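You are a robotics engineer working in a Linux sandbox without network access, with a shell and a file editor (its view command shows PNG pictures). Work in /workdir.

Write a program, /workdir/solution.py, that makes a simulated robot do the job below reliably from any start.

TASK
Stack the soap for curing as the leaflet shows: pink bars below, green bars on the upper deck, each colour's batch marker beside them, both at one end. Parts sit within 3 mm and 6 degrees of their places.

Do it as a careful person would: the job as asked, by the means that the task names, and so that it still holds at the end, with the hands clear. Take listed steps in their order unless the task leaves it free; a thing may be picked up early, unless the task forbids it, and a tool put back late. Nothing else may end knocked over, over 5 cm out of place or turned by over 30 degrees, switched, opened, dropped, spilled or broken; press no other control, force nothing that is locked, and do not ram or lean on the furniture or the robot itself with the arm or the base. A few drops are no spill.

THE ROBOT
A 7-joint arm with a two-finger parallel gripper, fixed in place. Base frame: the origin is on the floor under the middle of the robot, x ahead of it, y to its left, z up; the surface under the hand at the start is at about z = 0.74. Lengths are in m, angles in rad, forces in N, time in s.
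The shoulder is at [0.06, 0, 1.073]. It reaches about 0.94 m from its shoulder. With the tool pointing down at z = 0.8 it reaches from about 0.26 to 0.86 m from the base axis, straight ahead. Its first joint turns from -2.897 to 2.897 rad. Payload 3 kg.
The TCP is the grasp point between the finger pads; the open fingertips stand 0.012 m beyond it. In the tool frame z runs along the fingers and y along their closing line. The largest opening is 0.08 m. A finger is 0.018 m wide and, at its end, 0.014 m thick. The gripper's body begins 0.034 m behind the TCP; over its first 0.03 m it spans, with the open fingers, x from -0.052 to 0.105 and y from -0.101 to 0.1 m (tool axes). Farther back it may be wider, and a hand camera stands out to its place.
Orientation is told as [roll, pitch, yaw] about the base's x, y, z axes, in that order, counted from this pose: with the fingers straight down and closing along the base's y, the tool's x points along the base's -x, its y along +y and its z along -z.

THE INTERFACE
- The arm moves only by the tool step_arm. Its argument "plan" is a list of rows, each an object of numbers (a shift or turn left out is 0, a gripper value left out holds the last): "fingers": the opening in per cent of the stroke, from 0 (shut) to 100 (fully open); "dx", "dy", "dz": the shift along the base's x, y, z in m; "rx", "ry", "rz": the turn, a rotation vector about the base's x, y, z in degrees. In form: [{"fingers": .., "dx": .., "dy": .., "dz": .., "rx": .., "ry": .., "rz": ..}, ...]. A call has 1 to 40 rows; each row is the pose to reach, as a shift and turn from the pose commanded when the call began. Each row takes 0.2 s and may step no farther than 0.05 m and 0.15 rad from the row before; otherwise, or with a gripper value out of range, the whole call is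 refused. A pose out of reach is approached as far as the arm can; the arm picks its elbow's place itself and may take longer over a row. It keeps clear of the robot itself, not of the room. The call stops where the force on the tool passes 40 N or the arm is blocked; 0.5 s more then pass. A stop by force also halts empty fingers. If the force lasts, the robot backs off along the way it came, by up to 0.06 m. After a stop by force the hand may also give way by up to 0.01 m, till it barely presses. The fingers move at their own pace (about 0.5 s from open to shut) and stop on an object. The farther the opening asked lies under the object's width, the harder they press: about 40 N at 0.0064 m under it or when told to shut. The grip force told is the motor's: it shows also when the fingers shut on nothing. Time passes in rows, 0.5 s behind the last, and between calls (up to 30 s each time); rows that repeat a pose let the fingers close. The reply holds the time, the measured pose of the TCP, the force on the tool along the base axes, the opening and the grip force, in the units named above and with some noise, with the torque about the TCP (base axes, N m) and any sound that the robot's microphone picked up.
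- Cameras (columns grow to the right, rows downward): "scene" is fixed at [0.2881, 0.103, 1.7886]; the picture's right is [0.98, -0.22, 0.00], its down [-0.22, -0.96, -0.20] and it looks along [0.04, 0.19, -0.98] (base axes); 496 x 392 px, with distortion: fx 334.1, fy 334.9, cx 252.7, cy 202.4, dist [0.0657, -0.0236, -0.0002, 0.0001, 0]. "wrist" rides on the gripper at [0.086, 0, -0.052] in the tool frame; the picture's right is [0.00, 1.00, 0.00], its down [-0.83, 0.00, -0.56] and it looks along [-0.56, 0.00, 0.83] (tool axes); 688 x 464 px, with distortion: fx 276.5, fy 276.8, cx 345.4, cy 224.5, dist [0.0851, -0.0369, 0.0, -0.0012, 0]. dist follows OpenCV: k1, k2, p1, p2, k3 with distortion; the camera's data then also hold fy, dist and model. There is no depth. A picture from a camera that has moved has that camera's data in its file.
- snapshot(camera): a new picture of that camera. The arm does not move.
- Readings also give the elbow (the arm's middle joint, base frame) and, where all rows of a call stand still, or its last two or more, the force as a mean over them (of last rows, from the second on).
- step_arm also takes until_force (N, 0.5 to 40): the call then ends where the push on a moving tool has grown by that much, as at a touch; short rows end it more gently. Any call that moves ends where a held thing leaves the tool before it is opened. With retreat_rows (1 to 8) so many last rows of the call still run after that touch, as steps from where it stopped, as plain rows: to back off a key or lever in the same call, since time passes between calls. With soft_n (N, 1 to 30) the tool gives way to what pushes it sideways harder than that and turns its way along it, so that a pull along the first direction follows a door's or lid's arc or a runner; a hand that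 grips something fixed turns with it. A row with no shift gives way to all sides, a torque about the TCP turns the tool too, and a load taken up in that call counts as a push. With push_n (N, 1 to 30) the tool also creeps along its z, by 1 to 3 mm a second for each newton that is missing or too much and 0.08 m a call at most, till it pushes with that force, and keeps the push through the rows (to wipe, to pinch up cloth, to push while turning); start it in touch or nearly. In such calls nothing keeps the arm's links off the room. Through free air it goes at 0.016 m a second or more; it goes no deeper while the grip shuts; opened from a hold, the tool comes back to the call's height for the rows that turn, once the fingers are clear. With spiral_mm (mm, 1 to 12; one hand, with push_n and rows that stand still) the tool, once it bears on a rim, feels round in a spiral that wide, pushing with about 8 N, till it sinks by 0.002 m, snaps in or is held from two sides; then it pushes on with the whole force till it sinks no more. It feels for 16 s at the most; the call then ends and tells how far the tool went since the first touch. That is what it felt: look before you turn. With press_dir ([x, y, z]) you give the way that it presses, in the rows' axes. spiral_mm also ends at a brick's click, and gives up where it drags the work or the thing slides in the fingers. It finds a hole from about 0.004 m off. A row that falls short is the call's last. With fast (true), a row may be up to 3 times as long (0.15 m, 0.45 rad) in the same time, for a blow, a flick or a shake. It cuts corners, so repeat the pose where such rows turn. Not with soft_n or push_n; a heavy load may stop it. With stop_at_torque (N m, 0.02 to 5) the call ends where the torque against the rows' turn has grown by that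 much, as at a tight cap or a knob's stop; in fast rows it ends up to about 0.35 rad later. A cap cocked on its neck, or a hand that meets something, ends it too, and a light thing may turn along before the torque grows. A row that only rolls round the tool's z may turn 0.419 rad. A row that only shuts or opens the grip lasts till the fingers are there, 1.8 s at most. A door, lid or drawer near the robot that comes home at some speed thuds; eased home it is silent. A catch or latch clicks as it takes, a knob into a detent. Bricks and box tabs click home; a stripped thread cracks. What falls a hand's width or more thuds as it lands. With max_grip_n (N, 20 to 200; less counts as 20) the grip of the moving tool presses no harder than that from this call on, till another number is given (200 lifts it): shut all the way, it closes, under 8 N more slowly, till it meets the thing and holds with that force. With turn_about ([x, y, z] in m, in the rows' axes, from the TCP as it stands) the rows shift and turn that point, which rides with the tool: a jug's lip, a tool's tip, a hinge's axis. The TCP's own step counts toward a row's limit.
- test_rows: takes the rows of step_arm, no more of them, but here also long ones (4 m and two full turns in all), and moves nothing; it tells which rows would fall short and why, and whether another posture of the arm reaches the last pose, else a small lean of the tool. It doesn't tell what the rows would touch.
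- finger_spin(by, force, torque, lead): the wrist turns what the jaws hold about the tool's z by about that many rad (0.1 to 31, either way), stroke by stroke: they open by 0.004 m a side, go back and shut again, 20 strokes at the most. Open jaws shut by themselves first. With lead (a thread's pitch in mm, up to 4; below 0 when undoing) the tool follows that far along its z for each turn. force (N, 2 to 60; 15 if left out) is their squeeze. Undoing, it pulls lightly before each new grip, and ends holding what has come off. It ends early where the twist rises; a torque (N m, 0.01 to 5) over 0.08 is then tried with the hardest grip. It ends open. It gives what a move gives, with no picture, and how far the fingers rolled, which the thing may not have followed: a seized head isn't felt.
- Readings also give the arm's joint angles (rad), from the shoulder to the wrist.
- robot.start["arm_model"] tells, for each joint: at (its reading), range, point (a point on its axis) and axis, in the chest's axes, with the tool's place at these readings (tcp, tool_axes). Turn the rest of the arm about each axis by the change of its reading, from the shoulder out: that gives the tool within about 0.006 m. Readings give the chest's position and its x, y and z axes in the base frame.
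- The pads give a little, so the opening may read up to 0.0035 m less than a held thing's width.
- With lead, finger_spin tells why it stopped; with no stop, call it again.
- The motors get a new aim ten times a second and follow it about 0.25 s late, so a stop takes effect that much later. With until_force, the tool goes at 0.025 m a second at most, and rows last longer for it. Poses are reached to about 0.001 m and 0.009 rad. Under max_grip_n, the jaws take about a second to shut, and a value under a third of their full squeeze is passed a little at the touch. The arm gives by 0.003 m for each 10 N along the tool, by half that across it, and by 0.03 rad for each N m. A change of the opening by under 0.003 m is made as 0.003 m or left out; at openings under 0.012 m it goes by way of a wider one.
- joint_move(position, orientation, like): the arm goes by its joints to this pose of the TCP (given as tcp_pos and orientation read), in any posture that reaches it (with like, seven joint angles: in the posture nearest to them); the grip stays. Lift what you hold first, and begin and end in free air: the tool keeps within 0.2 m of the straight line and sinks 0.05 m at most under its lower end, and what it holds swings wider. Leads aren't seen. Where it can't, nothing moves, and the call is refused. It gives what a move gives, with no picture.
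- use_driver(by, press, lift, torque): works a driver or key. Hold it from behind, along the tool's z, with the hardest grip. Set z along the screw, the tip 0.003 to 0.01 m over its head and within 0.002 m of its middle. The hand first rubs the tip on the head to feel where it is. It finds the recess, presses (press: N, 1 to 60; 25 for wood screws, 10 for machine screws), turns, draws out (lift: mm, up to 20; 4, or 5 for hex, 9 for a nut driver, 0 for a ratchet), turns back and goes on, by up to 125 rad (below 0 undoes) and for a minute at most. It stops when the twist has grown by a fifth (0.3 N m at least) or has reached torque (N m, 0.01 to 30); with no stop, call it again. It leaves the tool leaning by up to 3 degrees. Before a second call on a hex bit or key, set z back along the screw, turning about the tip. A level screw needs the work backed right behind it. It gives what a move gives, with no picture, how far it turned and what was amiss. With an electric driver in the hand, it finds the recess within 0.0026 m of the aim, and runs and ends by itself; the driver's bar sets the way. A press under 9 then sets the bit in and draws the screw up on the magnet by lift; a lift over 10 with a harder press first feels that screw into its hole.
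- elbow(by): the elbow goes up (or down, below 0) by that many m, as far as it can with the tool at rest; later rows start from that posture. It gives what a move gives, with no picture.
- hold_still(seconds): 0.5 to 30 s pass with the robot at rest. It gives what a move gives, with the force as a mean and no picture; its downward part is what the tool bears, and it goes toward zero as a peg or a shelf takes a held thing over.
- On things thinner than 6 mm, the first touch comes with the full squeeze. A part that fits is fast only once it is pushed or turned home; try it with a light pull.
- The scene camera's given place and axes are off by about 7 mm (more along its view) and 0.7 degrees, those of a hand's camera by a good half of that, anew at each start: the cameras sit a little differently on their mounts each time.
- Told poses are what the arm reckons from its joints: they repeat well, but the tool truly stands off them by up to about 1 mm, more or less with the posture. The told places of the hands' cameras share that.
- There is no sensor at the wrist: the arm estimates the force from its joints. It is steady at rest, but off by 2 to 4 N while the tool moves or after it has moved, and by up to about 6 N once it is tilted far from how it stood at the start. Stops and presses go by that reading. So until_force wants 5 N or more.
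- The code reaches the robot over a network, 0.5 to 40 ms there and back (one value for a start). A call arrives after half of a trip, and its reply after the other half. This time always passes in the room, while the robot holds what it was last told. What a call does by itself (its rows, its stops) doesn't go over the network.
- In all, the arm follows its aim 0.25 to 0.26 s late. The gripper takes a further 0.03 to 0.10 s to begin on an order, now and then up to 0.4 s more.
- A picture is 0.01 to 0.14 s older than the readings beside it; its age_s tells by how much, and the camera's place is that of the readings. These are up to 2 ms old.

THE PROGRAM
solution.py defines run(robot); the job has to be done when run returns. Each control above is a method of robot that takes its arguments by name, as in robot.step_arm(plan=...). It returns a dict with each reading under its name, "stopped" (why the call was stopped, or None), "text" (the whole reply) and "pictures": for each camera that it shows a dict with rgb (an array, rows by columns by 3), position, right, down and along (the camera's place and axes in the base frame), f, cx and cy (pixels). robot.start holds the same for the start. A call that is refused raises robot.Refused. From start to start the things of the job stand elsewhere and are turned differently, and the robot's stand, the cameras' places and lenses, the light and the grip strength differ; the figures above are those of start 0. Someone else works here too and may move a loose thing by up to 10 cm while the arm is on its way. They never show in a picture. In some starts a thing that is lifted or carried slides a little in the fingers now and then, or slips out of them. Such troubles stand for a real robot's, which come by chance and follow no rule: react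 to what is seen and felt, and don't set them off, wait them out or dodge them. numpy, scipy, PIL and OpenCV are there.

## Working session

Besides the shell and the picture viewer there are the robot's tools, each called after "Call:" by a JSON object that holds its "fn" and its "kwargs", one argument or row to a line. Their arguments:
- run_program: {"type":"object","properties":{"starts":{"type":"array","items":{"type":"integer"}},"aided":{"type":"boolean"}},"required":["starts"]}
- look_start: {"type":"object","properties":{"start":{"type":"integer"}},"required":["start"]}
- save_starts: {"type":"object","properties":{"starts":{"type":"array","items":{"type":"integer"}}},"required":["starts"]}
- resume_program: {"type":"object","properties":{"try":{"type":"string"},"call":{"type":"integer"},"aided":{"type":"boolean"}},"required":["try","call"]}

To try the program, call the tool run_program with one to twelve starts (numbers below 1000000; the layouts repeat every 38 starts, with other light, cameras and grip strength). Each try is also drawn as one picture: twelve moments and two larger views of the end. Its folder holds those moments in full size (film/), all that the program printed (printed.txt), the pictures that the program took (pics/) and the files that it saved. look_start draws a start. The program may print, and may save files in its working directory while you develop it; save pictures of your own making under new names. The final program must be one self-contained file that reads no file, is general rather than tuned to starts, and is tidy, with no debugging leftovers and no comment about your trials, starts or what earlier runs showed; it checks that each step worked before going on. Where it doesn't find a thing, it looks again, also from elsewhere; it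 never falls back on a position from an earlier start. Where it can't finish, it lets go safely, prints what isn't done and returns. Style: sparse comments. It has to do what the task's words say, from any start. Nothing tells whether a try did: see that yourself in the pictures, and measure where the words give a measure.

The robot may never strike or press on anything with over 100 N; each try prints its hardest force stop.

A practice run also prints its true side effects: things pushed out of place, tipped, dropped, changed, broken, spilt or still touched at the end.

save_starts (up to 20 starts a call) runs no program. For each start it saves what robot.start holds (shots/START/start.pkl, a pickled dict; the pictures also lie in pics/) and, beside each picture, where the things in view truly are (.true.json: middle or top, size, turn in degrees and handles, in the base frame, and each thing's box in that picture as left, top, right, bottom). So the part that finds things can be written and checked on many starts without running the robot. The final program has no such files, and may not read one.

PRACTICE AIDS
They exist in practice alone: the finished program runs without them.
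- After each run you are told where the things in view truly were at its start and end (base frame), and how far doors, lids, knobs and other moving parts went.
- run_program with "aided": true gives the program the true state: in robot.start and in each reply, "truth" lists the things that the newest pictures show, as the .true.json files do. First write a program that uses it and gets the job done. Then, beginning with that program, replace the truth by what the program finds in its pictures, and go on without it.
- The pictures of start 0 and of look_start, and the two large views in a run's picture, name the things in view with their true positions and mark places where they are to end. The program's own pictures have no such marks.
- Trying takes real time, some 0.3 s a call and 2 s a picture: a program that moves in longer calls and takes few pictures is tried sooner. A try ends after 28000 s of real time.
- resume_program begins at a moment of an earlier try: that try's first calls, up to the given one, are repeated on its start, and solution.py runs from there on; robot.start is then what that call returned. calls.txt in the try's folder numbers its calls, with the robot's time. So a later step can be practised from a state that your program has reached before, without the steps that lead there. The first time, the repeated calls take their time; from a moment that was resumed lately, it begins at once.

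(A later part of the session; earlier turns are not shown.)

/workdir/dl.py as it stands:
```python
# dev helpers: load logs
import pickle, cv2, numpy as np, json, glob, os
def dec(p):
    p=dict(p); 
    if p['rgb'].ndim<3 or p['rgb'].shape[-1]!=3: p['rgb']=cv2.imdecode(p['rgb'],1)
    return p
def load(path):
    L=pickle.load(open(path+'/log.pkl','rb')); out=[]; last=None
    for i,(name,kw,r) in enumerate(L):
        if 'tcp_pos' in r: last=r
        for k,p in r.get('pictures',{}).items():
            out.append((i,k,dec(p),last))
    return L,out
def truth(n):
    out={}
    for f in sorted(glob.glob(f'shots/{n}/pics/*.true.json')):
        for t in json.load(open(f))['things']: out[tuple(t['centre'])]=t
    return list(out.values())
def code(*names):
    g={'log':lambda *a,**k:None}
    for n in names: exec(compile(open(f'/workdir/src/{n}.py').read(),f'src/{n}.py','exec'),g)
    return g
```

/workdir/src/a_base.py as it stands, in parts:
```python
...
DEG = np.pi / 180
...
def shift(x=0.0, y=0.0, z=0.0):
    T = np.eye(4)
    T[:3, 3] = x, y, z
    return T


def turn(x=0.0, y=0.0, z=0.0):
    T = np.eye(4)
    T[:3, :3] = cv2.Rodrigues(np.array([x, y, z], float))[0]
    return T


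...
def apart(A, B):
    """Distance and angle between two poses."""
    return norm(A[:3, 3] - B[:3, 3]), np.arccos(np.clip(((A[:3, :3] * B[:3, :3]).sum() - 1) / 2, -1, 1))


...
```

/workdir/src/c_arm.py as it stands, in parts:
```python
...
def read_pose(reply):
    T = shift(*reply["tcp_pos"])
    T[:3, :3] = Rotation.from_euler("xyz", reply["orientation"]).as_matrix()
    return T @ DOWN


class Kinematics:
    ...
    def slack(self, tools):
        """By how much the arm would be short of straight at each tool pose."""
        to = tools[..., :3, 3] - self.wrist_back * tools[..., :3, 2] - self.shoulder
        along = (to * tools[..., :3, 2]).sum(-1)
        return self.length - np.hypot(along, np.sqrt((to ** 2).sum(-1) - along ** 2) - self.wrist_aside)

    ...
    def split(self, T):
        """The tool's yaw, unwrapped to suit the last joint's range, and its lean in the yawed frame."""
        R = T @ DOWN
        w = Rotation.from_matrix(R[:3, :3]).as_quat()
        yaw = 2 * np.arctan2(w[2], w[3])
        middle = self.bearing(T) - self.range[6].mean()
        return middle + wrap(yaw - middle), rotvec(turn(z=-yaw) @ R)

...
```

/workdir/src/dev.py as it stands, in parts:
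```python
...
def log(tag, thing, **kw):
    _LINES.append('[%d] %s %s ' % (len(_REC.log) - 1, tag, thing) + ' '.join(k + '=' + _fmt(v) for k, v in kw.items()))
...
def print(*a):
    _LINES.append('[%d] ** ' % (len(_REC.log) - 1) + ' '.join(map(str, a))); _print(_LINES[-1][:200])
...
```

```bash
cd /workdir; cat rl.py t20.py; for s in 53 57; do echo == $s; grep -v "stock\|locate" runs/013_start$s/log.txt | cut -c1-170 | tail -62; done
```

```text
# replay helpers
import sys,time
from dl import *
globals().update(code('a_base','b_find','b_fit','b_detect','c_arm'))
def states(run):
    L=pickle.load(open(f'runs/{run}/log.pkl','rb')); out={}; last=None
    for i,(name,kw,r) in enumerate(L):
        if 'tcp_pos' in r: last=r
        if 'state' in r: out[i]=(r,last)
    return L,out
def unpack(e):
    r,last=e; s=r['state']; W=[Thing(*t[:3]) for t in s['things']]
    v=View(dec(r['pictures']['wrist']),s['cast'],s['fix'],read_pose(last),last['width'])
    return v,W,(W[s['held']] if s['held'] is not None else None)
def draw(view,things,col=(0,255,255),k=1,only=None):
    im=cv2.resize(view.rgb[...,::-1],None,fx=k,fy=k,interpolation=cv2.INTER_CUBIC)
    for t in only or things:
        p=t.shape.outline(apply(inv(t.T),view.eye))[0]; w=apply(t.T,p); w=w[view.sees(w,things)]
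        for u,v in (view.project(w)+0.5)*k-0.5: im[int(np.clip(round(v),0,im.shape[0]-1)),int(np.clip(round(u),0,im.shape[1]-1))]=col
    return im[::-1,::-1].copy()
if __name__=='__main__':
    from mo import mosaic
    L,S=states(sys.argv[1]); ims=[]
    for i in map(int,sys.argv[2].split(',')):
        v,W,h=unpack(S[i]); im=draw(v,W); cv2.putText(im,str(i),(5,25),0,0.8,(0,255,255),2); ims.append(im)
    mosaic(ims,int(sys.argv[3]) if len(sys.argv)>3 else 2)
from rl import *
globals().update(code('a_base','b_find','b_fit','b_detect','c_arm','d_plan','e_order'))
def world(run,i=None):
    L,S=states(run); i=i or [k for k in sorted(S) if len(S[k][0]['state']['things'])>20][0]
    s=S[i][0]['state']; W=[Thing(*t[:3]) for t in s['things']]
    table=Table.__new__(Table); table.T=s['table']
    return L,W,table,Kinematics(L[0][2])
if __name__=='__main__':
  for run in sys.argv[1:]:
    L,W,table,kin=world(run); pl=Planner(W,table,kin); m=pl.next_move(); t=m.thing; G=m.grasp
    A=read_pose(L[19][2]); P=t.T@G.before; B=at_height(P,max(P[2,3]+0.05,0.835)); sp=pl.space(W); op=pl.space(W,t).rate(P,G.span,t)[1]
    print(run,t,m.cost,np.round(B[:3,3],3),np.degrees(np.arccos(-B[2,2])),op,'route',bool(sp.route(A,B,0.08)),bool(sp.route(A,B,op)), 'A',np.round(A[:3,3],3))
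    for h in np.arange(B[2,3],1.25,0.025):
        T=at_height(B,h); print('  %.3f'%h,sp.reaches(T),'%.3f'%kin.slack(T),np.round(sp.gaps(T,hand_boxes(0.08)).min(),3),np.round(sp.gaps(T,hand_boxes(op)).min(),3),sp.reaches(at_height(A,h)))
== 53
[127] load post first=0.67 sup=0.67 d=(0.1 0.1 0.6) r=(0.1 0.0 0.0)
[129] down post off=(0.3 -0.0 -18.1) r=(0.2 -0.1 0.2) touched=True short=0.10 f=(0.2 0.1 1.5)
[132] put post sup=0.75 d=(-0.1 -0.5 0.0) r=(0.0 0.0 0.6)
[132] MOVE post cost=0.00 to=('post', 'brown')
[136] grip post width=17.40 off=(0.0 -0.2 -0.2) r=(-0.0 -0.1 0.1)
[139] load post first=0.70 sup=0.70 d=(-0.1 -0.2 0.7) r=(0.1 0.0 0.0)
[141] down post off=(-0.2 -0.3 -18.5) r=(-0.1 -0.0 0.0) touched=True short=-0.20 f=(-0.5 0.4 0.9)
[144] put post sup=0.78 d=(0.4 0.2 0.0) r=(0.0 0.0 -3.1)
[144] MOVE post cost=0.00 to=('post', 'brown')
[148] grip post width=17.40 off=(-0.0 -0.5 -0.4) r=(-0.2 -0.0 -0.0)
[151] load post first=0.69 sup=0.69 d=(-0.2 0.2 0.7) r=(0.0 0.0 0.0)
[153] down post off=(0.0 0.6 -18.1) r=(-0.0 -0.0 -0.3) touched=True short=0.20 f=(0.8 0.5 2.6)
[156] put post sup=0.81 d=(0.2 0.1 0.0) r=(0.0 0.0 2.3)
[156] MOVE post cost=0.19 to=('post', 'brown')
[160] grip post width=17.40 off=(-0.4 -0.5 0.3) r=(0.1 0.1 -0.2)
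[163] load post first=0.72 sup=0.72 d=(-0.3 -0.1 0.6) r=(0.2 -0.0 0.0)
[165] down post off=(0.2 0.1 -18.0) r=(0.1 -0.3 0.2) touched=True short=0.00 f=(-0.6 1.5 1.9)
[168] put post sup=0.89 d=(0.3 1.0 0.0) r=(0.0 0.0 0.6)
[168] MOVE deck cost=1.70 to=('deck', 'wood')
[172] grip deck width=15.50 off=(-0.1 0.2 -0.3) r=(0.2 -0.1 0.1)
[175] load deck first=0.61 sup=0.61 d=(-0.3 0.6 -0.4) r=(0.4 -0.5 0.0)
[177] down deck off=(0.4 -0.1 -17.7) r=(-0.2 0.1 -0.2) touched=False short=-0.10 f=(-1.1 -1.4 6.8)
[180] put deck sup=0.67 d=(-0.3 0.6 0.0) r=(0.0 0.0 -0.2)
[180] MOVE green marker cost=0.40 to=('marker', 'green')
[184] grip green marker width=11.50 off=(-0.7 -0.5 -0.2) r=(-0.1 -0.3 0.3)
[187] load green marker first=0.76 sup=0.78 d=(-0.8 0.3 0.4) r=(-0.1 2.0 0.2)
[189] down green marker off=(0.1 0.5 -17.4) r=(0.0 0.1 0.1) touched=True short=0.84 f=(-0.1 -0.7 1.0)
[192] put green marker sup=0.87 d=(0.1 0.1 0.0) r=(0.0 0.0 -0.2)
[192] MOVE green bar cost=0.78 to=('bar', 'green')
[196] grip green bar width=25.90 off=(-0.5 -0.1 -0.6) r=(0.1 0.2 -0.1)
[198] ** STOP stopped in row 3: the held thing left the tool; the commanded pose is now the measured one
[198] ** the green bar slipped out; looking again
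[220] offer green bar at=(572.0 138.5 753.0) z=(-1.0 0.0 0.0) sup=0.68 fill=0.91 seen=3.28
[220] offer green bar at=(552.4 137.1 753.0) z=(-1.0 0.0 0.0) sup=0.34 fill=0.70 seen=3.21
[220] offer green bar at=(590.1 139.9 753.0) z=(-1.0 0.0 0.0) sup=0.31 fill=0.84 seen=3.43
[220] offer green bar at=(550.2 148.4 773.0) z=(0.0 0.0 1.0) sup=0.24 fill=0.74 seen=3.21
[220] offer green bar at=(571.7 149.9 773.0) z=(0.0 0.0 1.0) sup=0.37 fill=0.84 seen=3.36
[220] offer green bar at=(520.9 277.8 773.0) z=(0.0 0.0 1.0) sup=0.15 fill=0.33 seen=3.63
[220] MOVE green bar cost=0.83 to=('bar', 'green')
[224] grip green bar width=25.90 off=(-0.3 0.4 0.3) r=(0.1 -0.0 0.2)
[227] load green bar first=0.76 sup=0.76 d=(-0.2 -0.1 -0.7) r=(0.0 -0.1 -0.0)
[229] down green bar off=(-0.4 -0.0 -12.5) r=(0.1 -0.1 0.0) touched=True short=0.20 f=(-0.6 0.4 1.6)
[232] put green bar sup=0.85 d=(0.3 0.9 0.0) r=(0.0 0.0 -0.3)
[232] MOVE green bar cost=2.12 to=('bar', 'green')
[236] grip green bar width=25.90 off=(0.8 0.7 -0.2) r=(0.2 0.0 -0.1)
[239] load green bar first=0.76 sup=0.79 d=(0.3 0.3 -0.5) r=(0.2 1.9 -0.1)
[241] down green bar off=(-0.0 -0.2 -13.4) r=(-0.1 -0.0 0.3) touched=True short=-0.00 f=(-0.1 0.2 1.3)
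[244] put green bar sup=0.86 d=(0.1 0.8 0.0) r=(0.0 0.0 0.1)
[244] MOVE green bar cost=2.12 to=('bar', 'green')
[248] grip green bar width=25.90 off=(-0.6 0.2 -0.1) r=(-0.1 -0.0 -0.1)
[252] load green bar first=0.72 sup=0.80 d=(0.4 -0.1 -1.0) r=(0.2 0.8 -0.1)
[254] down green bar off=(0.3 0.0 -13.1) r=(0.1 0.1 0.1) touched=True short=6.80 f=(0.1 0.1 -0.7)
[255] load green bar first=0.74 sup=0.78 d=(0.5 -0.0 -1.7) r=(0.1 3.3 -0.1)
[258] down green bar off=(-0.5 -0.2 -13.8) r=(-0.1 0.0 0.1) touched=True short=-0.33 f=(1.4 -0.2 3.0)
[261] put green bar sup=0.78 d=(0.3 1.0 0.0) r=(0.0 0.0 -0.2)
[261] MOVE green bar cost=3.95 to=('bar', 'green')
[265] grip green bar width=25.90 off=(0.4 -0.3 0.1) r=(-0.1 0.2 0.2)
[267] ** STOP stopped in row 10: the held thing left the tool; the commanded pose is now the measured one
[267] SOUND thud
[267] ** the green bar slipped out; looking again
[268] SOUND thud, thud, thud
[331] ** Not finished: can't find the green bar.
== 57
[235] MOVE green bar cost=1.94 to=('bar', 'green')
[239] grip green bar width=25.90 off=(-0.2 -0.1 -0.3) r=(-0.0 0.2 -0.0)
[242] load green bar first=0.84 sup=0.85 d=(-0.3 0.6 -1.7) r=(0.1 0.3 0.0)
[244] down green bar off=(-0.1 0.0 -12.4) r=(-0.2 0.1 -0.1) touched=True short=-0.10 f=(-0.5 -0.8 1.1)
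[247] put green bar sup=0.86 d=(0.8 -0.6 0.0) r=(0.0 0.0 0.1)
[247] MOVE green bar cost=1.99 to=('bar', 'green')
[251] grip green bar width=25.90 off=(-0.4 -0.6 -0.4) r=(0.0 -0.2 -0.1)
[253] ** STOP stopped in row 5: the held thing left the tool; the commanded pose is now the measured one
[253] SOUND thud
[253] ** the green bar slipped out; looking again
[275] offer green bar at=(153.0 483.4 773.0) z=(0.0 0.0 1.0) sup=0.48 fill=0.90 seen=3.55
[275] offer green bar at=(450.7 170.1 753.0) z=(-1.0 0.0 0.0) sup=0.67 fill=0.82 seen=5.42
[275] offer green bar at=(155.3 484.0 753.0) z=(-1.0 0.0 0.0) sup=0.11 fill=0.67 seen=3.87
[275] offer green bar at=(170.6 493.2 773.0) z=(0.0 0.0 1.0) sup=0.26 fill=0.80 seen=3.97
[275] offer green bar at=(135.5 473.7 773.0) z=(0.0 0.0 1.0) sup=0.26 fill=0.71 seen=3.08
[275] offer green bar at=(462.1 188.1 753.0) z=(-1.0 0.0 0.0) sup=0.31 fill=0.75 seen=6.14
[275] offer green bar at=(440.6 153.5 753.0) z=(-1.0 0.0 0.0) sup=0.38 fill=0.67 seen=4.85
[275] offer green bar at=(143.5 487.6 784.0) z=(0.0 1.0 0.0) sup=0.21 fill=0.81 seen=3.17
[275] offer green bar at=(153.0 483.4 773.0) z=(0.0 0.0 1.0) sup=0.48 fill=0.90 seen=3.55
[275] offer green bar at=(155.3 484.0 753.0) z=(-1.0 0.0 0.0) sup=0.11 fill=0.67 seen=3.87
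[275] offer green bar at=(170.6 493.2 773.0) z=(0.0 0.0 1.0) sup=0.26 fill=0.80 seen=3.97
[275] offer green bar at=(173.5 493.5 753.0) z=(-1.0 0.0 0.0) sup=0.08 fill=0.54 seen=4.54
[275] offer green bar at=(137.3 472.7 753.0) z=(-1.0 0.0 0.0) sup=0.11 fill=0.56 seen=3.28
[275] offer green bar at=(152.8 482.6 772.9) z=(0.0 -0.0 -1.0) sup=0.64 fill=0.92 seen=3.68
[275] offer green bar at=(152.8 482.6 775.0) z=(0.0 0.0 1.0) sup=0.65 fill=0.90 seen=3.52
[275] offer green bar at=(152.8 482.5 772.9) z=(0.0 -0.0 -1.0) sup=0.64 fill=0.92 seen=3.68
[275] offer green bar at=(152.8 482.6 775.0) z=(0.0 0.0 1.0) sup=0.65 fill=0.90 seen=3.52
[275] offer green bar at=(152.8 482.5 775.0) z=(0.0 0.0 1.0) sup=0.64 fill=0.90 seen=3.52
[275] offer green bar at=(152.8 482.6 772.9) z=(0.0 -0.0 -1.0) sup=0.64 fill=0.92 seen=3.69
[275] MOVE green bar cost=4.13 to=('bar', 'green')
[279] grip green bar width=25.90 off=(-0.2 0.2 -0.1) r=(-0.1 0.2 -0.3)
[282] load green bar first=0.56 sup=0.89 d=(1.6 0.6 -2.8) r=(0.0 0.1 -0.0)
[284] down green bar off=(-3.5 0.4 -12.9) r=(-0.2 -0.1 -0.1) touched=True short=2.78 f=(0.5 -0.6 1.2)
[285] down green bar off=(-3.5 0.4 -12.9) r=(-0.2 -0.1 -0.1) touched=True short=2.78 f=(0.2 -0.5 1.3)
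[286] down green bar off=(-3.5 0.4 -12.9) r=(-0.2 -0.1 -0.1) touched=True short=2.78 f=(0.2 -0.1 1.2)
[287] load green bar first=0.95 sup=0.95 d=(0.1 0.5 0.4) r=(0.0 -0.0 -0.0)
[290] put green bar sup=0.81 d=(0.4 -0.6 0.0) r=(0.0 0.0 -0.1)
[290] MOVE green bar cost=7.24 to=table
[294] grip green bar width=65.90 off=(0.3 -0.4 -0.1) r=(0.1 -0.2 -0.1)
[298] load green bar first=0.74 sup=0.77 d=(0.3 0.2 2.0) r=(0.0 -0.4 0.0)
[300] down green bar off=(4.4 0.3 -1.3) r=(0.2 0.0 0.2) touched=True short=-0.39 f=(0.2 0.8 1.2)
[303] put green bar sup=0.49 d=(-0.6 0.0 0.5) r=(0.0 -0.4 -0.0)
[303] MOVE green bar cost=5.45 to=table
[307] grip green bar width=25.90 off=(0.2 -0.3 -0.3) r=(0.2 -0.0 0.0)
[311] load green bar first=0.79 sup=0.94 d=(-0.4 0.5 -0.0) r=(0.0 4.0 0.0)
[311] ** there is no room for putting down the green bar; looking again
[333] MOVE green bar cost=2.05 to=table
[335] load green bar first=0.83 sup=0.84 d=(0.1 0.4 1.1) r=(-0.0 0.2 0.0)
[337] down green bar off=(3.2 0.0 -3.6) r=(-0.2 0.1 0.1) touched=True short=2.82 f=(0.5 0.8 -1.1)
[338] load green bar first=0.82 sup=0.86 d=(0.2 0.1 0.5) r=(-0.0 0.4 0.0)
[341] put green bar sup=0.56 d=(-0.4 0.0 0.0) r=(0.0 0.3 0.0)
[341] MOVE green bar cost=4.98 to=table
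[345] grip green bar width=25.90 off=(-0.1 0.0 0.2) r=(-0.3 0.2 0.2)
[349] load green bar first=0.70 sup=0.86 d=(-1.1 0.7 2.4) r=(-0.1 7.9 0.0)
[349] ** there is no room for putting down the green bar; looking again
[350] ** STOP stopped in row 3: the held thing left the tool; the commanded pose is now the measured one
[350] ** the green bar slipped out; looking again
[352] SOUND thud
[393] offer green bar at=(169.7 463.5 773.0) z=(0.0 0.0 1.0) sup=0.16 fill=0.55 seen=6.14
[393] offer green bar at=(169.7 463.5 773.0) z=(0.0 0.0 1.0) sup=0.16 fill=0.55 seen=6.14
[393] offer green bar at=(169.7 463.5 773.0) z=(0.0 0.0 1.0) sup=0.16 fill=0.55 seen=6.14
[414] ** Not finished: can't find the green bar.
```

```bash
cd /workdir; grep -H "left the tool\|slipped" runs/*/log.txt | cut -c1-150; echo; grep -H "load" runs/01[0-3]*/log.txt | awk '{split($0,a,"d=\\("); split(a[2],b," "); z=b[3]+0; x=b[1]+0; split($0,c,"r=\\("); split(c[2],e," "); if (z>3||z<-3||x>3||x<-3||e[2]>5||e[2]<-5) print}' | cut -c1-140
```

```text
runs/010_start0/log.txt:[298] ** STOP stopped in row 12: the held thing left the tool; the commanded pose is now the measured one
runs/010_start0/log.txt:[298] ** the green bar slipped out; looking again
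runs/010_start10/log.txt:[91] ** STOP stopped in row 5: the held thing left the tool; the commanded pose is now the measured one
runs/010_start10/log.txt:[91] ** the pink bar slipped out; looking again
runs/011_start53/log.txt:[173] ** STOP stopped in row 2: the held thing left the tool; the commanded pose is now the measured one
runs/011_start53/log.txt:[173] ** the deck slipped out; looking again
runs/013_start53/log.txt:[198] ** STOP stopped in row 3: the held thing left the tool; the commanded pose is now the measured one
runs/013_start53/log.txt:[198] ** the green bar slipped out; looking again
runs/013_start53/log.txt:[267] ** STOP stopped in row 10: the held thing left the tool; the commanded pose is now the measured one
runs/013_start53/log.txt:[267] ** the green bar slipped out; looking again
runs/013_start57/log.txt:[213] ** STOP stopped in row 7: the held thing left the tool; the commanded pose is now the measured one
runs/013_start57/log.txt:[213] ** the green bar slipped out; looking again
runs/013_start57/log.txt:[253] ** STOP stopped in row 5: the held thing left the tool; the commanded pose is now the measured one
runs/013_start57/log.txt:[253] ** the green bar slipped out; looking again
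runs/013_start57/log.txt:[350] ** STOP stopped in row 3: the held thing left the tool; the commanded pose is now the measured one
runs/013_start57/log.txt:[350] ** the green bar slipped out; looking again

runs/010_start0/log.txt:[117] load post kept=0.52 e=(0.0 0.2 0.1) best=0.56 d=(-4.8 0.3 1.9) r=(0.0 5.1 -0.0)
runs/010_start0/log.txt:[164] load pink marker kept=0.47 e=(-0.0 0.0 -0.0) best=0.60 d=(-0.1 0.1 -1.5) r=(0.0 5.3 -0.0)
runs/010_start0/log.txt:[172] load pink marker kept=0.76 e=(-0.1 0.1 -0.0) best=0.80 d=(0.1 0.1 -0.3) r=(0.0 14.2 -0.0)
runs/010_start0/log.txt:[216] load post kept=0.50 e=(0.0 0.1 0.0) best=0.63 d=(-3.3 0.5 -1.1) r=(0.0 2.9 -0.0)
runs/010_start0/log.txt:[226] load post kept=0.60 e=(-0.0 0.5 -0.0) best=0.60 d=(-3.9 0.5 -0.6) r=(0.0 3.3 -0.0)
runs/010_start0/log.txt:[256] load green marker kept=0.26 e=(0.0 -0.0 -0.0) best=0.58 d=(-4.6 -0.8 9.3) r=(0.0 -1.3 -0.0)
runs/010_start0/log.txt:[259] load green marker kept=0.53 e=(-0.0 0.0 0.0) best=0.82 d=(4.0 0.7 5.3) r=(-0.0 3.2 0.0)
runs/010_start10/log.txt:[54] load pink bar kept=0.37 e=(0.0 0.0 -0.0) best=0.50 d=(-0.5 0.1 4.9) r=(0.0 1.5 -0.0)
runs/010_start10/log.txt:[65] load pink bar kept=0.46 e=(0.0 -0.1 0.0) best=0.49 d=(-1.7 -0.1 8.8) r=(0.0 4.5 -0.0)
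runs/010_start10/log.txt:[77] load pink bar kept=0.46 e=(0.0 -0.1 -0.0) best=0.42 d=(0.4 -0.1 4.1) r=(0.0 0.3 0.0)
runs/010_start10/log.txt:[81] load pink bar kept=0.49 e=(-0.0 0.0 -0.0) best=0.45 d=(0.3 0.0 3.7) r=(0.0 -0.3 0.0)
runs/010_start2/log.txt:[146] load post kept=0.56 e=(0.1 -0.3 0.1) best=0.54 d=(-3.9 -0.3 3.7) r=(-0.0 2.8 0.0)
runs/013_start44/log.txt:[130] load pink marker first=0.29 sup=0.79 d=(4.5 0.5 3.4) r=(-0.0 0.9 -0.4)
runs/013_start49/log.txt:[264] load pink marker first=0.16 sup=0.18 d=(0.0 -0.1 19.7) r=(0.0 0.1 -0.2)
runs/013_start49/log.txt:[270] load pink marker first=0.16 sup=0.19 d=(0.1 -0.1 16.3) r=(0.0 0.1 -0.1)
runs/013_start54/log.txt:[51] load pink bar first=0.14 sup=0.78 d=(-0.7 0.2 18.7) r=(-0.1 -2.6 0.0)
runs/013_start57/log.txt:[153] load post first=0.16 sup=0.46 d=(0.0 -0.2 20.6) r=(0.1 0.0 0.0)
runs/013_start57/log.txt:[190] load green marker first=0.19 sup=0.72 d=(-0.6 0.4 9.0) r=(-0.0 -0.6 0.3)
runs/013_start57/log.txt:[349] load green bar first=0.70 sup=0.86 d=(-1.1 0.7 2.4) r=(-0.1 7.9 0.0)
```

```bash
cd /workdir; cat runs/013_start53/printed.txt | tail -20; ls runs/013_start53 runs/013_start53/film; cat dl.py
```

```text
[198] ** STOP stopped in row 3: the held thing left the tool; the commanded pose is now the measured one
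[198] ** the green bar slipped out; looking again
[267] ** STOP stopped in row 10: the held thing left the tool; the commanded pose is now the measured one
[267] ** the green bar slipped out; looking again
[331] ** Not finished: can't find the green bar.
332 calls, 103 pictures, 683 s, cpu 79 s
runs/013_start53:
calls.txt
film
film.png
log.pkl
log.txt
pics
printed.txt
solution.py

runs/013_start53/film:
00_0s.png
01_27s.png
02_61s.png
03_88s.png
04_116s.png
05_153s.png
06_181s.png
07_228s.png
08_285s.png
09_353s.png
10_437s.png
11_525s.png
# dev helpers: load logs
import pickle, cv2, numpy as np, json, glob, os
def dec(p):
    p=dict(p); 
    if p['rgb'].ndim<3 or p['rgb'].shape[-1]!=3: p['rgb']=cv2.imdecode(p['rgb'],1)
    return p
def load(path):
    L=pickle.load(open(path+'/log.pkl','rb')); out=[]; last=None
    for i,(name,kw,r) in enumerate(L):
        if 'tcp_pos' in r: last=r
        for k,p in r.get('pictures',{}).items():
            out.append((i,k,dec(p),last))
    return L,out
def truth(n):
    out={}
    for f in sorted(glob.glob(f'shots/{n}/pics/*.true.json')):
        for t in json.load(open(f))['things']: out[tuple(t['centre'])]=t
    return list(out.values())
def code(*names):
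    g={'log':lambda *a,**k:None}
    for n in names: exec(compile(open(f'/workdir/src/{n}.py').read(),f'src/{n}.py','exec'),g)
    return g
```

```bash
cd /workdir; cat > t30.py <<'E'
from rl import *
for run,idx in (('010_start0',298),('010_start10',91),('011_start53',173),('013_start53',198),('013_start53',267),('013_start57',213),('013_start57',253),('013_start57',350)):
    L=pickle.load(open(f'runs/{run}/log.pkl','rb'))
    print('==',run,idx)
    for i in range(idx-2,idx+2):
        name,kw,r=L[i]
        if 'tcp_pos' in r:
            T=read_pose(r)
            print(' ',i,name,len(kw.get('plan',[])),'t=%.1f'%r['clock'],np.round(r['tcp_pos'],3),'lean %.0f'%np.degrees(np.arccos(-T[2,2])),'w=%.1f'%(1000*r['width']),'ff=%.0f'%r['finger_force'],np.round(r['force'],1))
print(L[idx][2]['text'])
E
python t30.py
```

```text
== 010_start0 298
  297 step_arm 2 t=502.6 [0.416 0.114 0.817] lean 0 w=25.8 ff=40 [-0.7 -0.2 -2.4]
  298 step_arm 17 t=505.4 [0.425 0.324 1.033] lean 0 w=0.0 ff=31 [ 0.3 -0.6 -0.2]
  299 step_arm 1 t=506.1 [0.424 0.324 1.044] lean 0 w=0.0 ff=31 [ 0.1 -0.3 -0.9]
== 010_start10 91
  89 step_arm 13 t=114.1 [0.54  0.095 1.011] lean 12 w=25.3 ff=34 [-0.5  1.1 -0.8]
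  91 step_arm 5 t=115.7 [0.627 0.25  1.011] lean 12 w=0.0 ff=27 [-0.7 -0.4  1.1]
  92 step_arm 1 t=116.4 [0.627 0.25  1.021] lean 12 w=0.0 ff=26 [ 1.   0.5 -1. ]
== 011_start53 173
  171 step_arm 4 t=273.6 [0.3   0.377 0.754] lean 0 w=34.4 ff=0 [-0.7 -0.1  1.1]
  172 step_arm 1 t=274.5 [0.3   0.377 0.754] lean 0 w=15.5 ff=31 [-0.8 -0.3  1.1]
  173 step_arm 2 t=275.7 [0.3   0.377 0.774] lean 0 w=0.0 ff=22 [0.6 0.5 1.7]
  174 step_arm 7 t=277.6 [0.299 0.377 0.871] lean 0 w=0.0 ff=22 [-0.3 -1.2  1.5]
== 013_start53 198
  196 step_arm 1 t=310.2 [0.554 0.151 0.796] lean 0 w=25.9 ff=31 [-1.2 -0.5  1.9]
  197 step_arm 2 t=311.1 [0.554 0.151 0.817] lean 0 w=25.9 ff=31 [-0.1 -0.4  0.1]
  198 step_arm 17 t=312.3 [0.554 0.151 0.93 ] lean 0 w=0.0 ff=22 [-0.2  1.1  0.7]
  199 step_arm 1 t=313.0 [0.554 0.151 0.94 ] lean 0 w=0.0 ff=22 [0.9 0.2 1.2]
== 013_start53 267
  265 step_arm 1 t=418.1 [0.525 0.23  0.797] lean 15 w=25.9 ff=30 [-0.4  0.9  4.6]
  266 step_arm 2 t=419.0 [0.524 0.229 0.816] lean 15 w=25.9 ff=31 [ 0.1 -0.1 -0.1]
  267 step_arm 18 t=421.6 [0.456 0.333 1.043] lean 15 w=0.0 ff=23 [ 0.  -1.5  0.8]
  268 step_arm 1 t=422.4 [0.456 0.334 1.053] lean 15 w=0.0 ff=22 [ 0.1 -0.6  0.1]
== 013_start57 213
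  211 step_arm 1 t=320.4 [0.635 0.186 0.797] lean 0 w=25.9 ff=35 [ 0.2 -0.9 -0.5]
  212 step_arm 2 t=321.3 [0.635 0.186 0.817] lean 0 w=25.9 ff=35 [ 0.2 -0.6 -1.6]
  213 step_arm 16 t=323.1 [0.635 0.186 1.043] lean 0 w=0.0 ff=24 [-0.1  0.1  0.9]
  214 step_arm 1 t=323.8 [0.635 0.186 1.052] lean 0 w=0.0 ff=24 [-0.1 -0.2 -0.1]
== 013_start57 253
  251 step_arm 1 t=392.0 [0.522 0.123 0.797] lean 0 w=25.9 ff=35 [ 0.1 -0.3  2.2]
  252 step_arm 2 t=392.9 [0.522 0.122 0.817] lean 0 w=25.9 ff=34 [ 0.3  0.1 -0.6]
  253 step_arm 18 t=394.3 [0.522 0.123 0.98 ] lean 0 w=0.0 ff=27 [ 1.3  0.  -0.3]
  254 step_arm 1 t=395.0 [0.522 0.123 0.99 ] lean 0 w=0.0 ff=28 [ 1.5 -0.4  0.3]
== 013_start57 350
  348 step_arm 3 t=552.3 [0.639 0.094 0.827] lean 45 w=25.9 ff=35 [ 1.   0.2 -1.2]
  350 step_arm 3 t=554.0 [0.639 0.094 0.87 ] lean 45 w=0.0 ff=27 [ 1.8 -1.1  0.5]
  351 step_arm 1 t=554.7 [0.64  0.094 0.879] lean 45 w=0.0 ff=27 [ 1.3 -0.4  1.1]
clock: 554.0
tcp_pos: [0.6394, 0.0945, 0.8696]
orientation: [0.002, -0.783, 0.777]
force: [1.8, -1.1, 0.5]
moment: [0.19, 0.14, -0.06]
width: 0.0
finger_force: 27.0
joint angles: [-0.981, 0.838, 1.169, 2.354, 0.672, -0.213, -1.665]
elbow: [0.266, -0.171, 1.26]
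joints allow a turn about the tool's z of: [5.934, -5.411]
chest position: [-0.0001, -0.0, 1.0731]
chest axes: [[1.0, 0.0, 0.0], [0.0, 1.0, 0.0], [0.0, 0.0, 1.0]]
stopped in row 3: the held thing left the tool; the commanded pose is now the measured one
```

View /workdir/runs/013_start53/film.png

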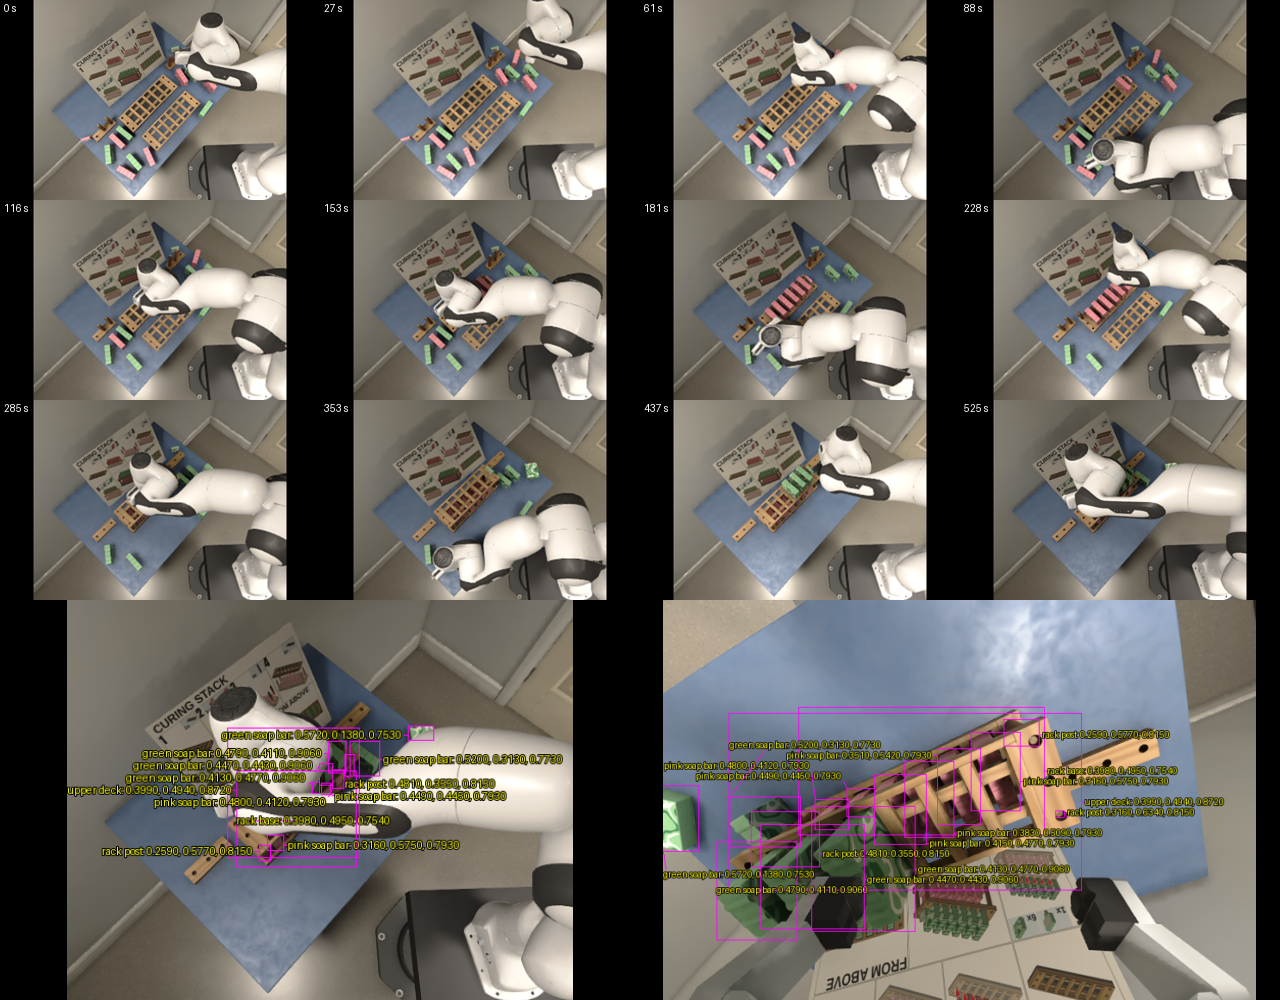

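```bash
cd /workdir; cat > t31.py <<'E'
from rl import *
for run,idx in (('013_start44',326),('013_start44',395),('013_start50',225),('013_start46',43),('013_start57',116),('013_start54',230)):
    L=pickle.load(open(f'runs/{run}/log.pkl','rb')); kin=Kinematics(L[0][2])
    prev=[r for n,k,r in L[:idx] if 'tcp_pos' in r][-1]; name,kw,r=L[idx]; A=read_pose(prev); T=read_pose(r); row=kw['plan'][-1]
    G=shift(*(A[:3,3]+[row['dx'],row['dy'],row['dz']]))@turn(*(np.array([row['rx'],row['ry'],row['rz']])*DEG))@shift(*-A[:3,3])@A
    d,a=apart(T,G)
    print(run,idx,len(kw['plan']),np.round(T[:3,3],3),'lean %.0f'%np.degrees(np.arccos(-T[2,2])),'err %.1f mm %.1f deg'%(1000*d,a/DEG),'slack %.3f'%kin.slack(G),np.round(r['joint angles'],2))
    print('    ',r['text'].split('\n')[-1][:300], '| next', L[idx+1][0])
print(np.round(kin.range,2))
E
python t31.py
```

```text
013_start44 326 4 [0.577 0.422 0.976] lean 0 err 4.1 mm 0.0 deg slack 0.128 [ 0.93  0.47 -0.28  1.69  0.15  1.01 -0.1 ]
     chest axes: [[1.0, 0.0, 0.0], [0.0, 1.0, 0.0], [0.0, 0.0, 1.0]] | next step_arm
013_start44 395 4 [0.46  0.564 0.975] lean 0 err 4.4 mm 0.0 deg slack 0.104 [ 0.97  0.53 -0.02  1.57  0.02  1.04  0.25]
     chest axes: [[1.0, 0.0, 0.0], [0.0, 1.0, 0.0], [0.0, 0.0, 1.0]] | next step_arm
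013_start50 225 4 [0.479 0.398 0.975] lean 0 err 4.3 mm 0.1 deg slack 0.217 [ 0.49  0.2   0.28  2.08 -0.07  0.87 -0.02]
     chest axes: [[1.0, 0.0, 0.0], [0.0, 1.0, 0.0], [0.0, 0.0, 1.0]] | next step_arm
013_start46 43 4 [0.484 0.446 0.863] lean 0 err 4.4 mm 0.0 deg slack 0.190 [ 0.25  0.57  0.58  1.95 -0.45  0.75  0.2 ]
     chest axes: [[1.0, 0.0, 0.0], [0.0, 1.0, 0.0], [0.0, 0.0, 1.0]] | next step_arm
013_start57 116 4 [0.406 0.575 0.895] lean 0 err 4.8 mm 0.0 deg slack 0.134 [ 0.79  0.59  0.27  1.72 -0.21  0.86 -0.06]
     chest axes: [[1.0, 0.0, 0.0], [0.0, 1.0, 0.0], [0.0, 0.0, 1.0]] | next step_arm
013_start54 230 4 [0.895 0.239 0.844] lean 56 err 12.1 mm 0.9 deg slack 0.018 [ 0.19  1.3   0.44  0.82 -1.64  0.97 -1.02]Traceback (most recent call last):
  File "/workdir/t31.py", line 8, in <module>
    print('    ',r['text'].split('\n')[-1][:300], '| next', L[idx+1][0])
                                                            ~^^^^^^^
IndexError: list index out of range
```

```bash
cd /workdir; for s in 46 49 54; do echo == $s; grep -v "stock\|offer" runs/013_start$s/log.txt | grep -i "marker\|\*\*" | cut -c1-170 | tail -42; done
```

```text
== 46
[43] ** the arm stopped: out of reach; looking again
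[109] ** Not finished: there is no room or reach for moving the pink marker.
== 49
[192] down pink marker off=(-3.2 2.8 -17.1) r=(0.1 -0.0 -0.2) touched=True short=11.28 f=(-1.1 -0.9 3.7)
[193] load pink marker first=0.22 sup=0.26 d=(-0.3 0.2 2.3) r=(0.0 -0.1 -0.4)
[196] down pink marker off=(-3.0 3.1 -17.3) r=(0.1 -0.0 -0.2) touched=True short=11.38 f=(0.0 -0.1 0.1)
[197] load pink marker first=0.24 sup=0.25 d=(-0.2 0.1 2.3) r=(0.0 -0.1 -0.2)
[200] down pink marker off=(-3.4 2.8 -17.6) r=(-0.2 -0.1 0.2) touched=True short=11.48 f=(0.4 0.5 1.7)
[201] load pink marker first=0.22 sup=0.23 d=(-0.1 0.2 1.0) r=(-0.0 -0.1 0.1)
[204] down pink marker off=(-3.5 2.5 -17.5) r=(0.3 0.0 -0.4) touched=True short=11.38 f=(-0.2 -0.2 2.1)
[205] load pink marker first=0.23 sup=0.27 d=(-0.3 0.1 0.8) r=(-0.0 -0.1 0.5)
[208] down pink marker off=(-3.6 3.5 -17.5) r=(-0.1 -0.1 0.1) touched=True short=10.88 f=(-0.1 -0.2 1.5)
[209] down pink marker off=(-3.6 3.5 -17.5) r=(-0.1 -0.1 0.1) touched=True short=10.58 f=(-0.2 -0.1 0.9)
[210] down pink marker off=(-3.6 3.5 -17.5) r=(-0.1 -0.1 0.1) touched=True short=10.18 f=(0.0 -0.1 1.2)
[211] load pink marker first=0.23 sup=0.29 d=(-0.0 0.2 0.9) r=(0.0 -0.0 -0.3)
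[214] down pink marker off=(-2.4 2.5 -17.2) r=(-0.1 -0.1 0.1) touched=True short=11.28 f=(-0.4 -0.4 1.3)
[215] load pink marker first=0.23 sup=0.29 d=(-0.1 0.2 0.9) r=(-0.0 -0.0 0.3)
[218] down pink marker off=(-2.6 3.9 -17.1) r=(0.4 0.3 0.1) touched=True short=11.08 f=(-0.3 0.0 1.2)
[219] load pink marker first=0.23 sup=0.26 d=(-0.2 0.2 0.9) r=(-0.0 -0.0 0.0)
[222] down pink marker off=(-2.5 3.4 -17.2) r=(-0.3 0.2 0.2) touched=True short=10.88 f=(-0.4 0.1 2.5)
[223] down pink marker off=(-2.5 3.4 -17.2) r=(-0.3 0.2 0.2) touched=True short=10.48 f=(-1.1 -1.0 3.5)
[224] down pink marker off=(-2.5 3.4 -17.2) r=(-0.3 0.2 0.2) touched=True short=10.48 f=(0.2 -0.3 0.8)
[225] load pink marker first=0.19 sup=0.24 d=(0.0 0.2 0.6) r=(-0.0 -0.1 0.1)
[227] ** the pink marker doesn't go in; looking again
[245] MOVE pink marker cost=1.95 to=('marker', 'pink')
[247] load pink marker first=0.25 sup=0.26 d=(0.0 0.1 0.7) r=(-0.0 0.0 0.1)
[249] down pink marker off=(-3.7 3.4 -17.4) r=(0.1 0.0 0.2) touched=True short=10.08 f=(0.4 -0.7 1.8)
[250] down pink marker off=(-3.7 3.4 -17.4) r=(0.1 0.0 0.2) touched=True short=9.98 f=(-0.3 0.3 1.3)
[251] down pink marker off=(-3.7 3.4 -17.4) r=(0.1 0.0 0.2) touched=True short=9.58 f=(0.2 1.5 1.6)
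[252] load pink marker first=0.15 sup=0.22 d=(-0.1 0.1 0.5) r=(-0.0 0.0 -0.1)
[255] down pink marker off=(-2.7 3.6 -17.5) r=(0.0 0.1 -0.3) touched=True short=9.98 f=(0.2 -0.9 2.1)
[256] down pink marker off=(-2.7 3.6 -17.5) r=(0.0 0.1 -0.3) touched=True short=9.58 f=(-0.1 1.1 0.5)
[257] down pink marker off=(-2.7 3.6 -17.5) r=(0.0 0.1 -0.3) touched=True short=8.88 f=(0.2 -0.5 -0.3)
[258] load pink marker first=0.20 sup=0.20 d=(-0.0 0.2 -0.9) r=(-0.0 0.0 0.1)
[261] down pink marker off=(-3.8 2.8 -17.3) r=(0.1 0.0 0.2) touched=True short=8.18 f=(0.2 0.2 0.2)
[262] down pink marker off=(-3.8 2.8 -17.3) r=(0.1 0.0 0.2) touched=True short=7.18 f=(-0.7 0.5 0.3)
[263] down pink marker off=(-3.8 2.8 -17.3) r=(0.1 0.0 0.2) touched=True short=6.38 f=(-0.4 0.0 0.1)
[264] load pink marker first=0.16 sup=0.18 d=(0.0 -0.1 19.7) r=(0.0 0.1 -0.2)
[267] down pink marker off=(-3.0 2.2 -17.8) r=(-0.3 0.1 -0.1) touched=True short=5.78 f=(0.3 0.7 1.0)
[268] down pink marker off=(-3.0 2.2 -17.8) r=(-0.3 0.1 -0.1) touched=True short=4.68 f=(-0.3 1.4 0.4)
[269] down pink marker off=(-3.0 2.2 -17.8) r=(-0.3 0.1 -0.1) touched=True short=2.68 f=(0.4 1.5 0.5)
[270] load pink marker first=0.16 sup=0.19 d=(0.1 -0.1 16.3) r=(0.0 0.1 -0.1)
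[273] put pink marker sup=0.13 d=(-1.2 1.0 0.0) r=(0.0 0.0 -1.5)
[273] ** the pink marker doesn't stand as it should; looking again
[363] ** Not finished: there is no room or reach for moving the pink marker.
== 54
[105] MOVE pink marker cost=13.27 to=deck
[108] locate pink marker kept=0.14 best=0.90 moved=1.7mm/0.4°
[109] ** STOP stopped in row 4: the arm was blocked (forearm on something outside); the commanded pose is now the measured one
[110] ** the hand met something on its way down to the pink marker; looking again
[129] MOVE pink marker cost=13.20 to=deck
[132] locate pink marker kept=0.66 best=0.94 moved=1.0mm/0.5°
[133] ** STOP stopped in row 4: the arm was blocked (forearm on something outside); the commanded pose is now the measured one
[134] ** the hand met something on its way down to the pink marker; looking again
[153] MOVE pink marker cost=13.53 to=deck
[156] locate pink marker kept=0.68 best=0.92 moved=1.2mm/0.2°
[157] ** STOP stopped in row 4: the arm was blocked (forearm on something outside); the commanded pose is now the measured one
[158] ** the hand met something on its way down to the pink marker; looking again
[177] MOVE pink marker cost=13.06 to=deck
[180] locate pink marker kept=0.67 best=0.93 moved=0.9mm/0.3°
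[181] ** STOP stopped in row 4: the arm was blocked (forearm on something outside); the commanded pose is now the measured one
[182] ** the hand met something on its way down to the pink marker; looking again
[201] MOVE pink marker cost=12.98 to=deck
[204] locate pink marker kept=0.66 best=0.92 moved=0.9mm/0.0°
[205] ** STOP stopped in row 4: the arm was blocked (forearm on something outside); the commanded pose is now the measured one
[206] ** the hand met something on its way down to the pink marker; looking again
[225] MOVE pink marker cost=13.02 to=deck
[228] locate pink marker kept=0.65 best=0.91 moved=0.8mm/0.5°
[230] ** the arm stopped: out of reach; looking again
[230] ** Not finished: too many setbacks.
```

```bash
cd /workdir; grep -v "stock\|offer" runs/013_start49/log.txt | grep -i "marker\|\*\*" | cut -c1-170 | head -12; python rl.py 013_start49 $(grep -i "locate pink marker\|load pink marker" runs/013_start49/log.txt | head -4 | sed 's/\[\([0-9]*\)\].*/\1/' | paste -sd,) 2
```

```text
[20] MOVE pink marker cost=2.91 to=('marker', 'pink')
[23] locate pink marker kept=0.33 best=0.70 moved=2.6mm/5.1°
[25] grip pink marker width=43.90 off=(0.3 -0.5 0.4) r=(0.1 -0.1 0.1)
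[29] load pink marker first=0.26 sup=0.28 d=(-0.1 -0.1 1.1) r=(-0.0 -0.2 0.1)
[31] down pink marker off=(-3.1 3.5 -18.0) r=(-0.1 0.0 0.2) touched=True short=12.28 f=(-0.8 -0.5 1.8)
[32] load pink marker first=0.25 sup=0.28 d=(0.0 0.1 1.4) r=(-0.0 -0.1 0.5)
[35] down pink marker off=(-3.1 3.3 -17.5) r=(-0.1 0.0 0.2) touched=True short=11.98 f=(0.5 0.4 1.6)
[36] load pink marker first=0.23 sup=0.26 d=(-0.1 0.1 1.3) r=(-0.0 -0.1 0.2)
[39] down pink marker off=(-3.1 3.7 -17.4) r=(0.3 0.1 -0.4) touched=True short=12.18 f=(0.0 0.8 2.0)
[40] load pink marker first=0.23 sup=0.28 d=(-0.1 -0.1 1.6) r=(-0.0 -0.2 0.0)
[43] down pink marker off=(-2.9 3.2 -17.2) r=(-0.1 -0.5 0.0) touched=True short=12.38 f=(-0.1 0.4 1.0)
[44] load pink marker first=0.21 sup=0.31 d=(-0.1 0.1 1.3) r=(-0.0 -0.0 0.2)
```

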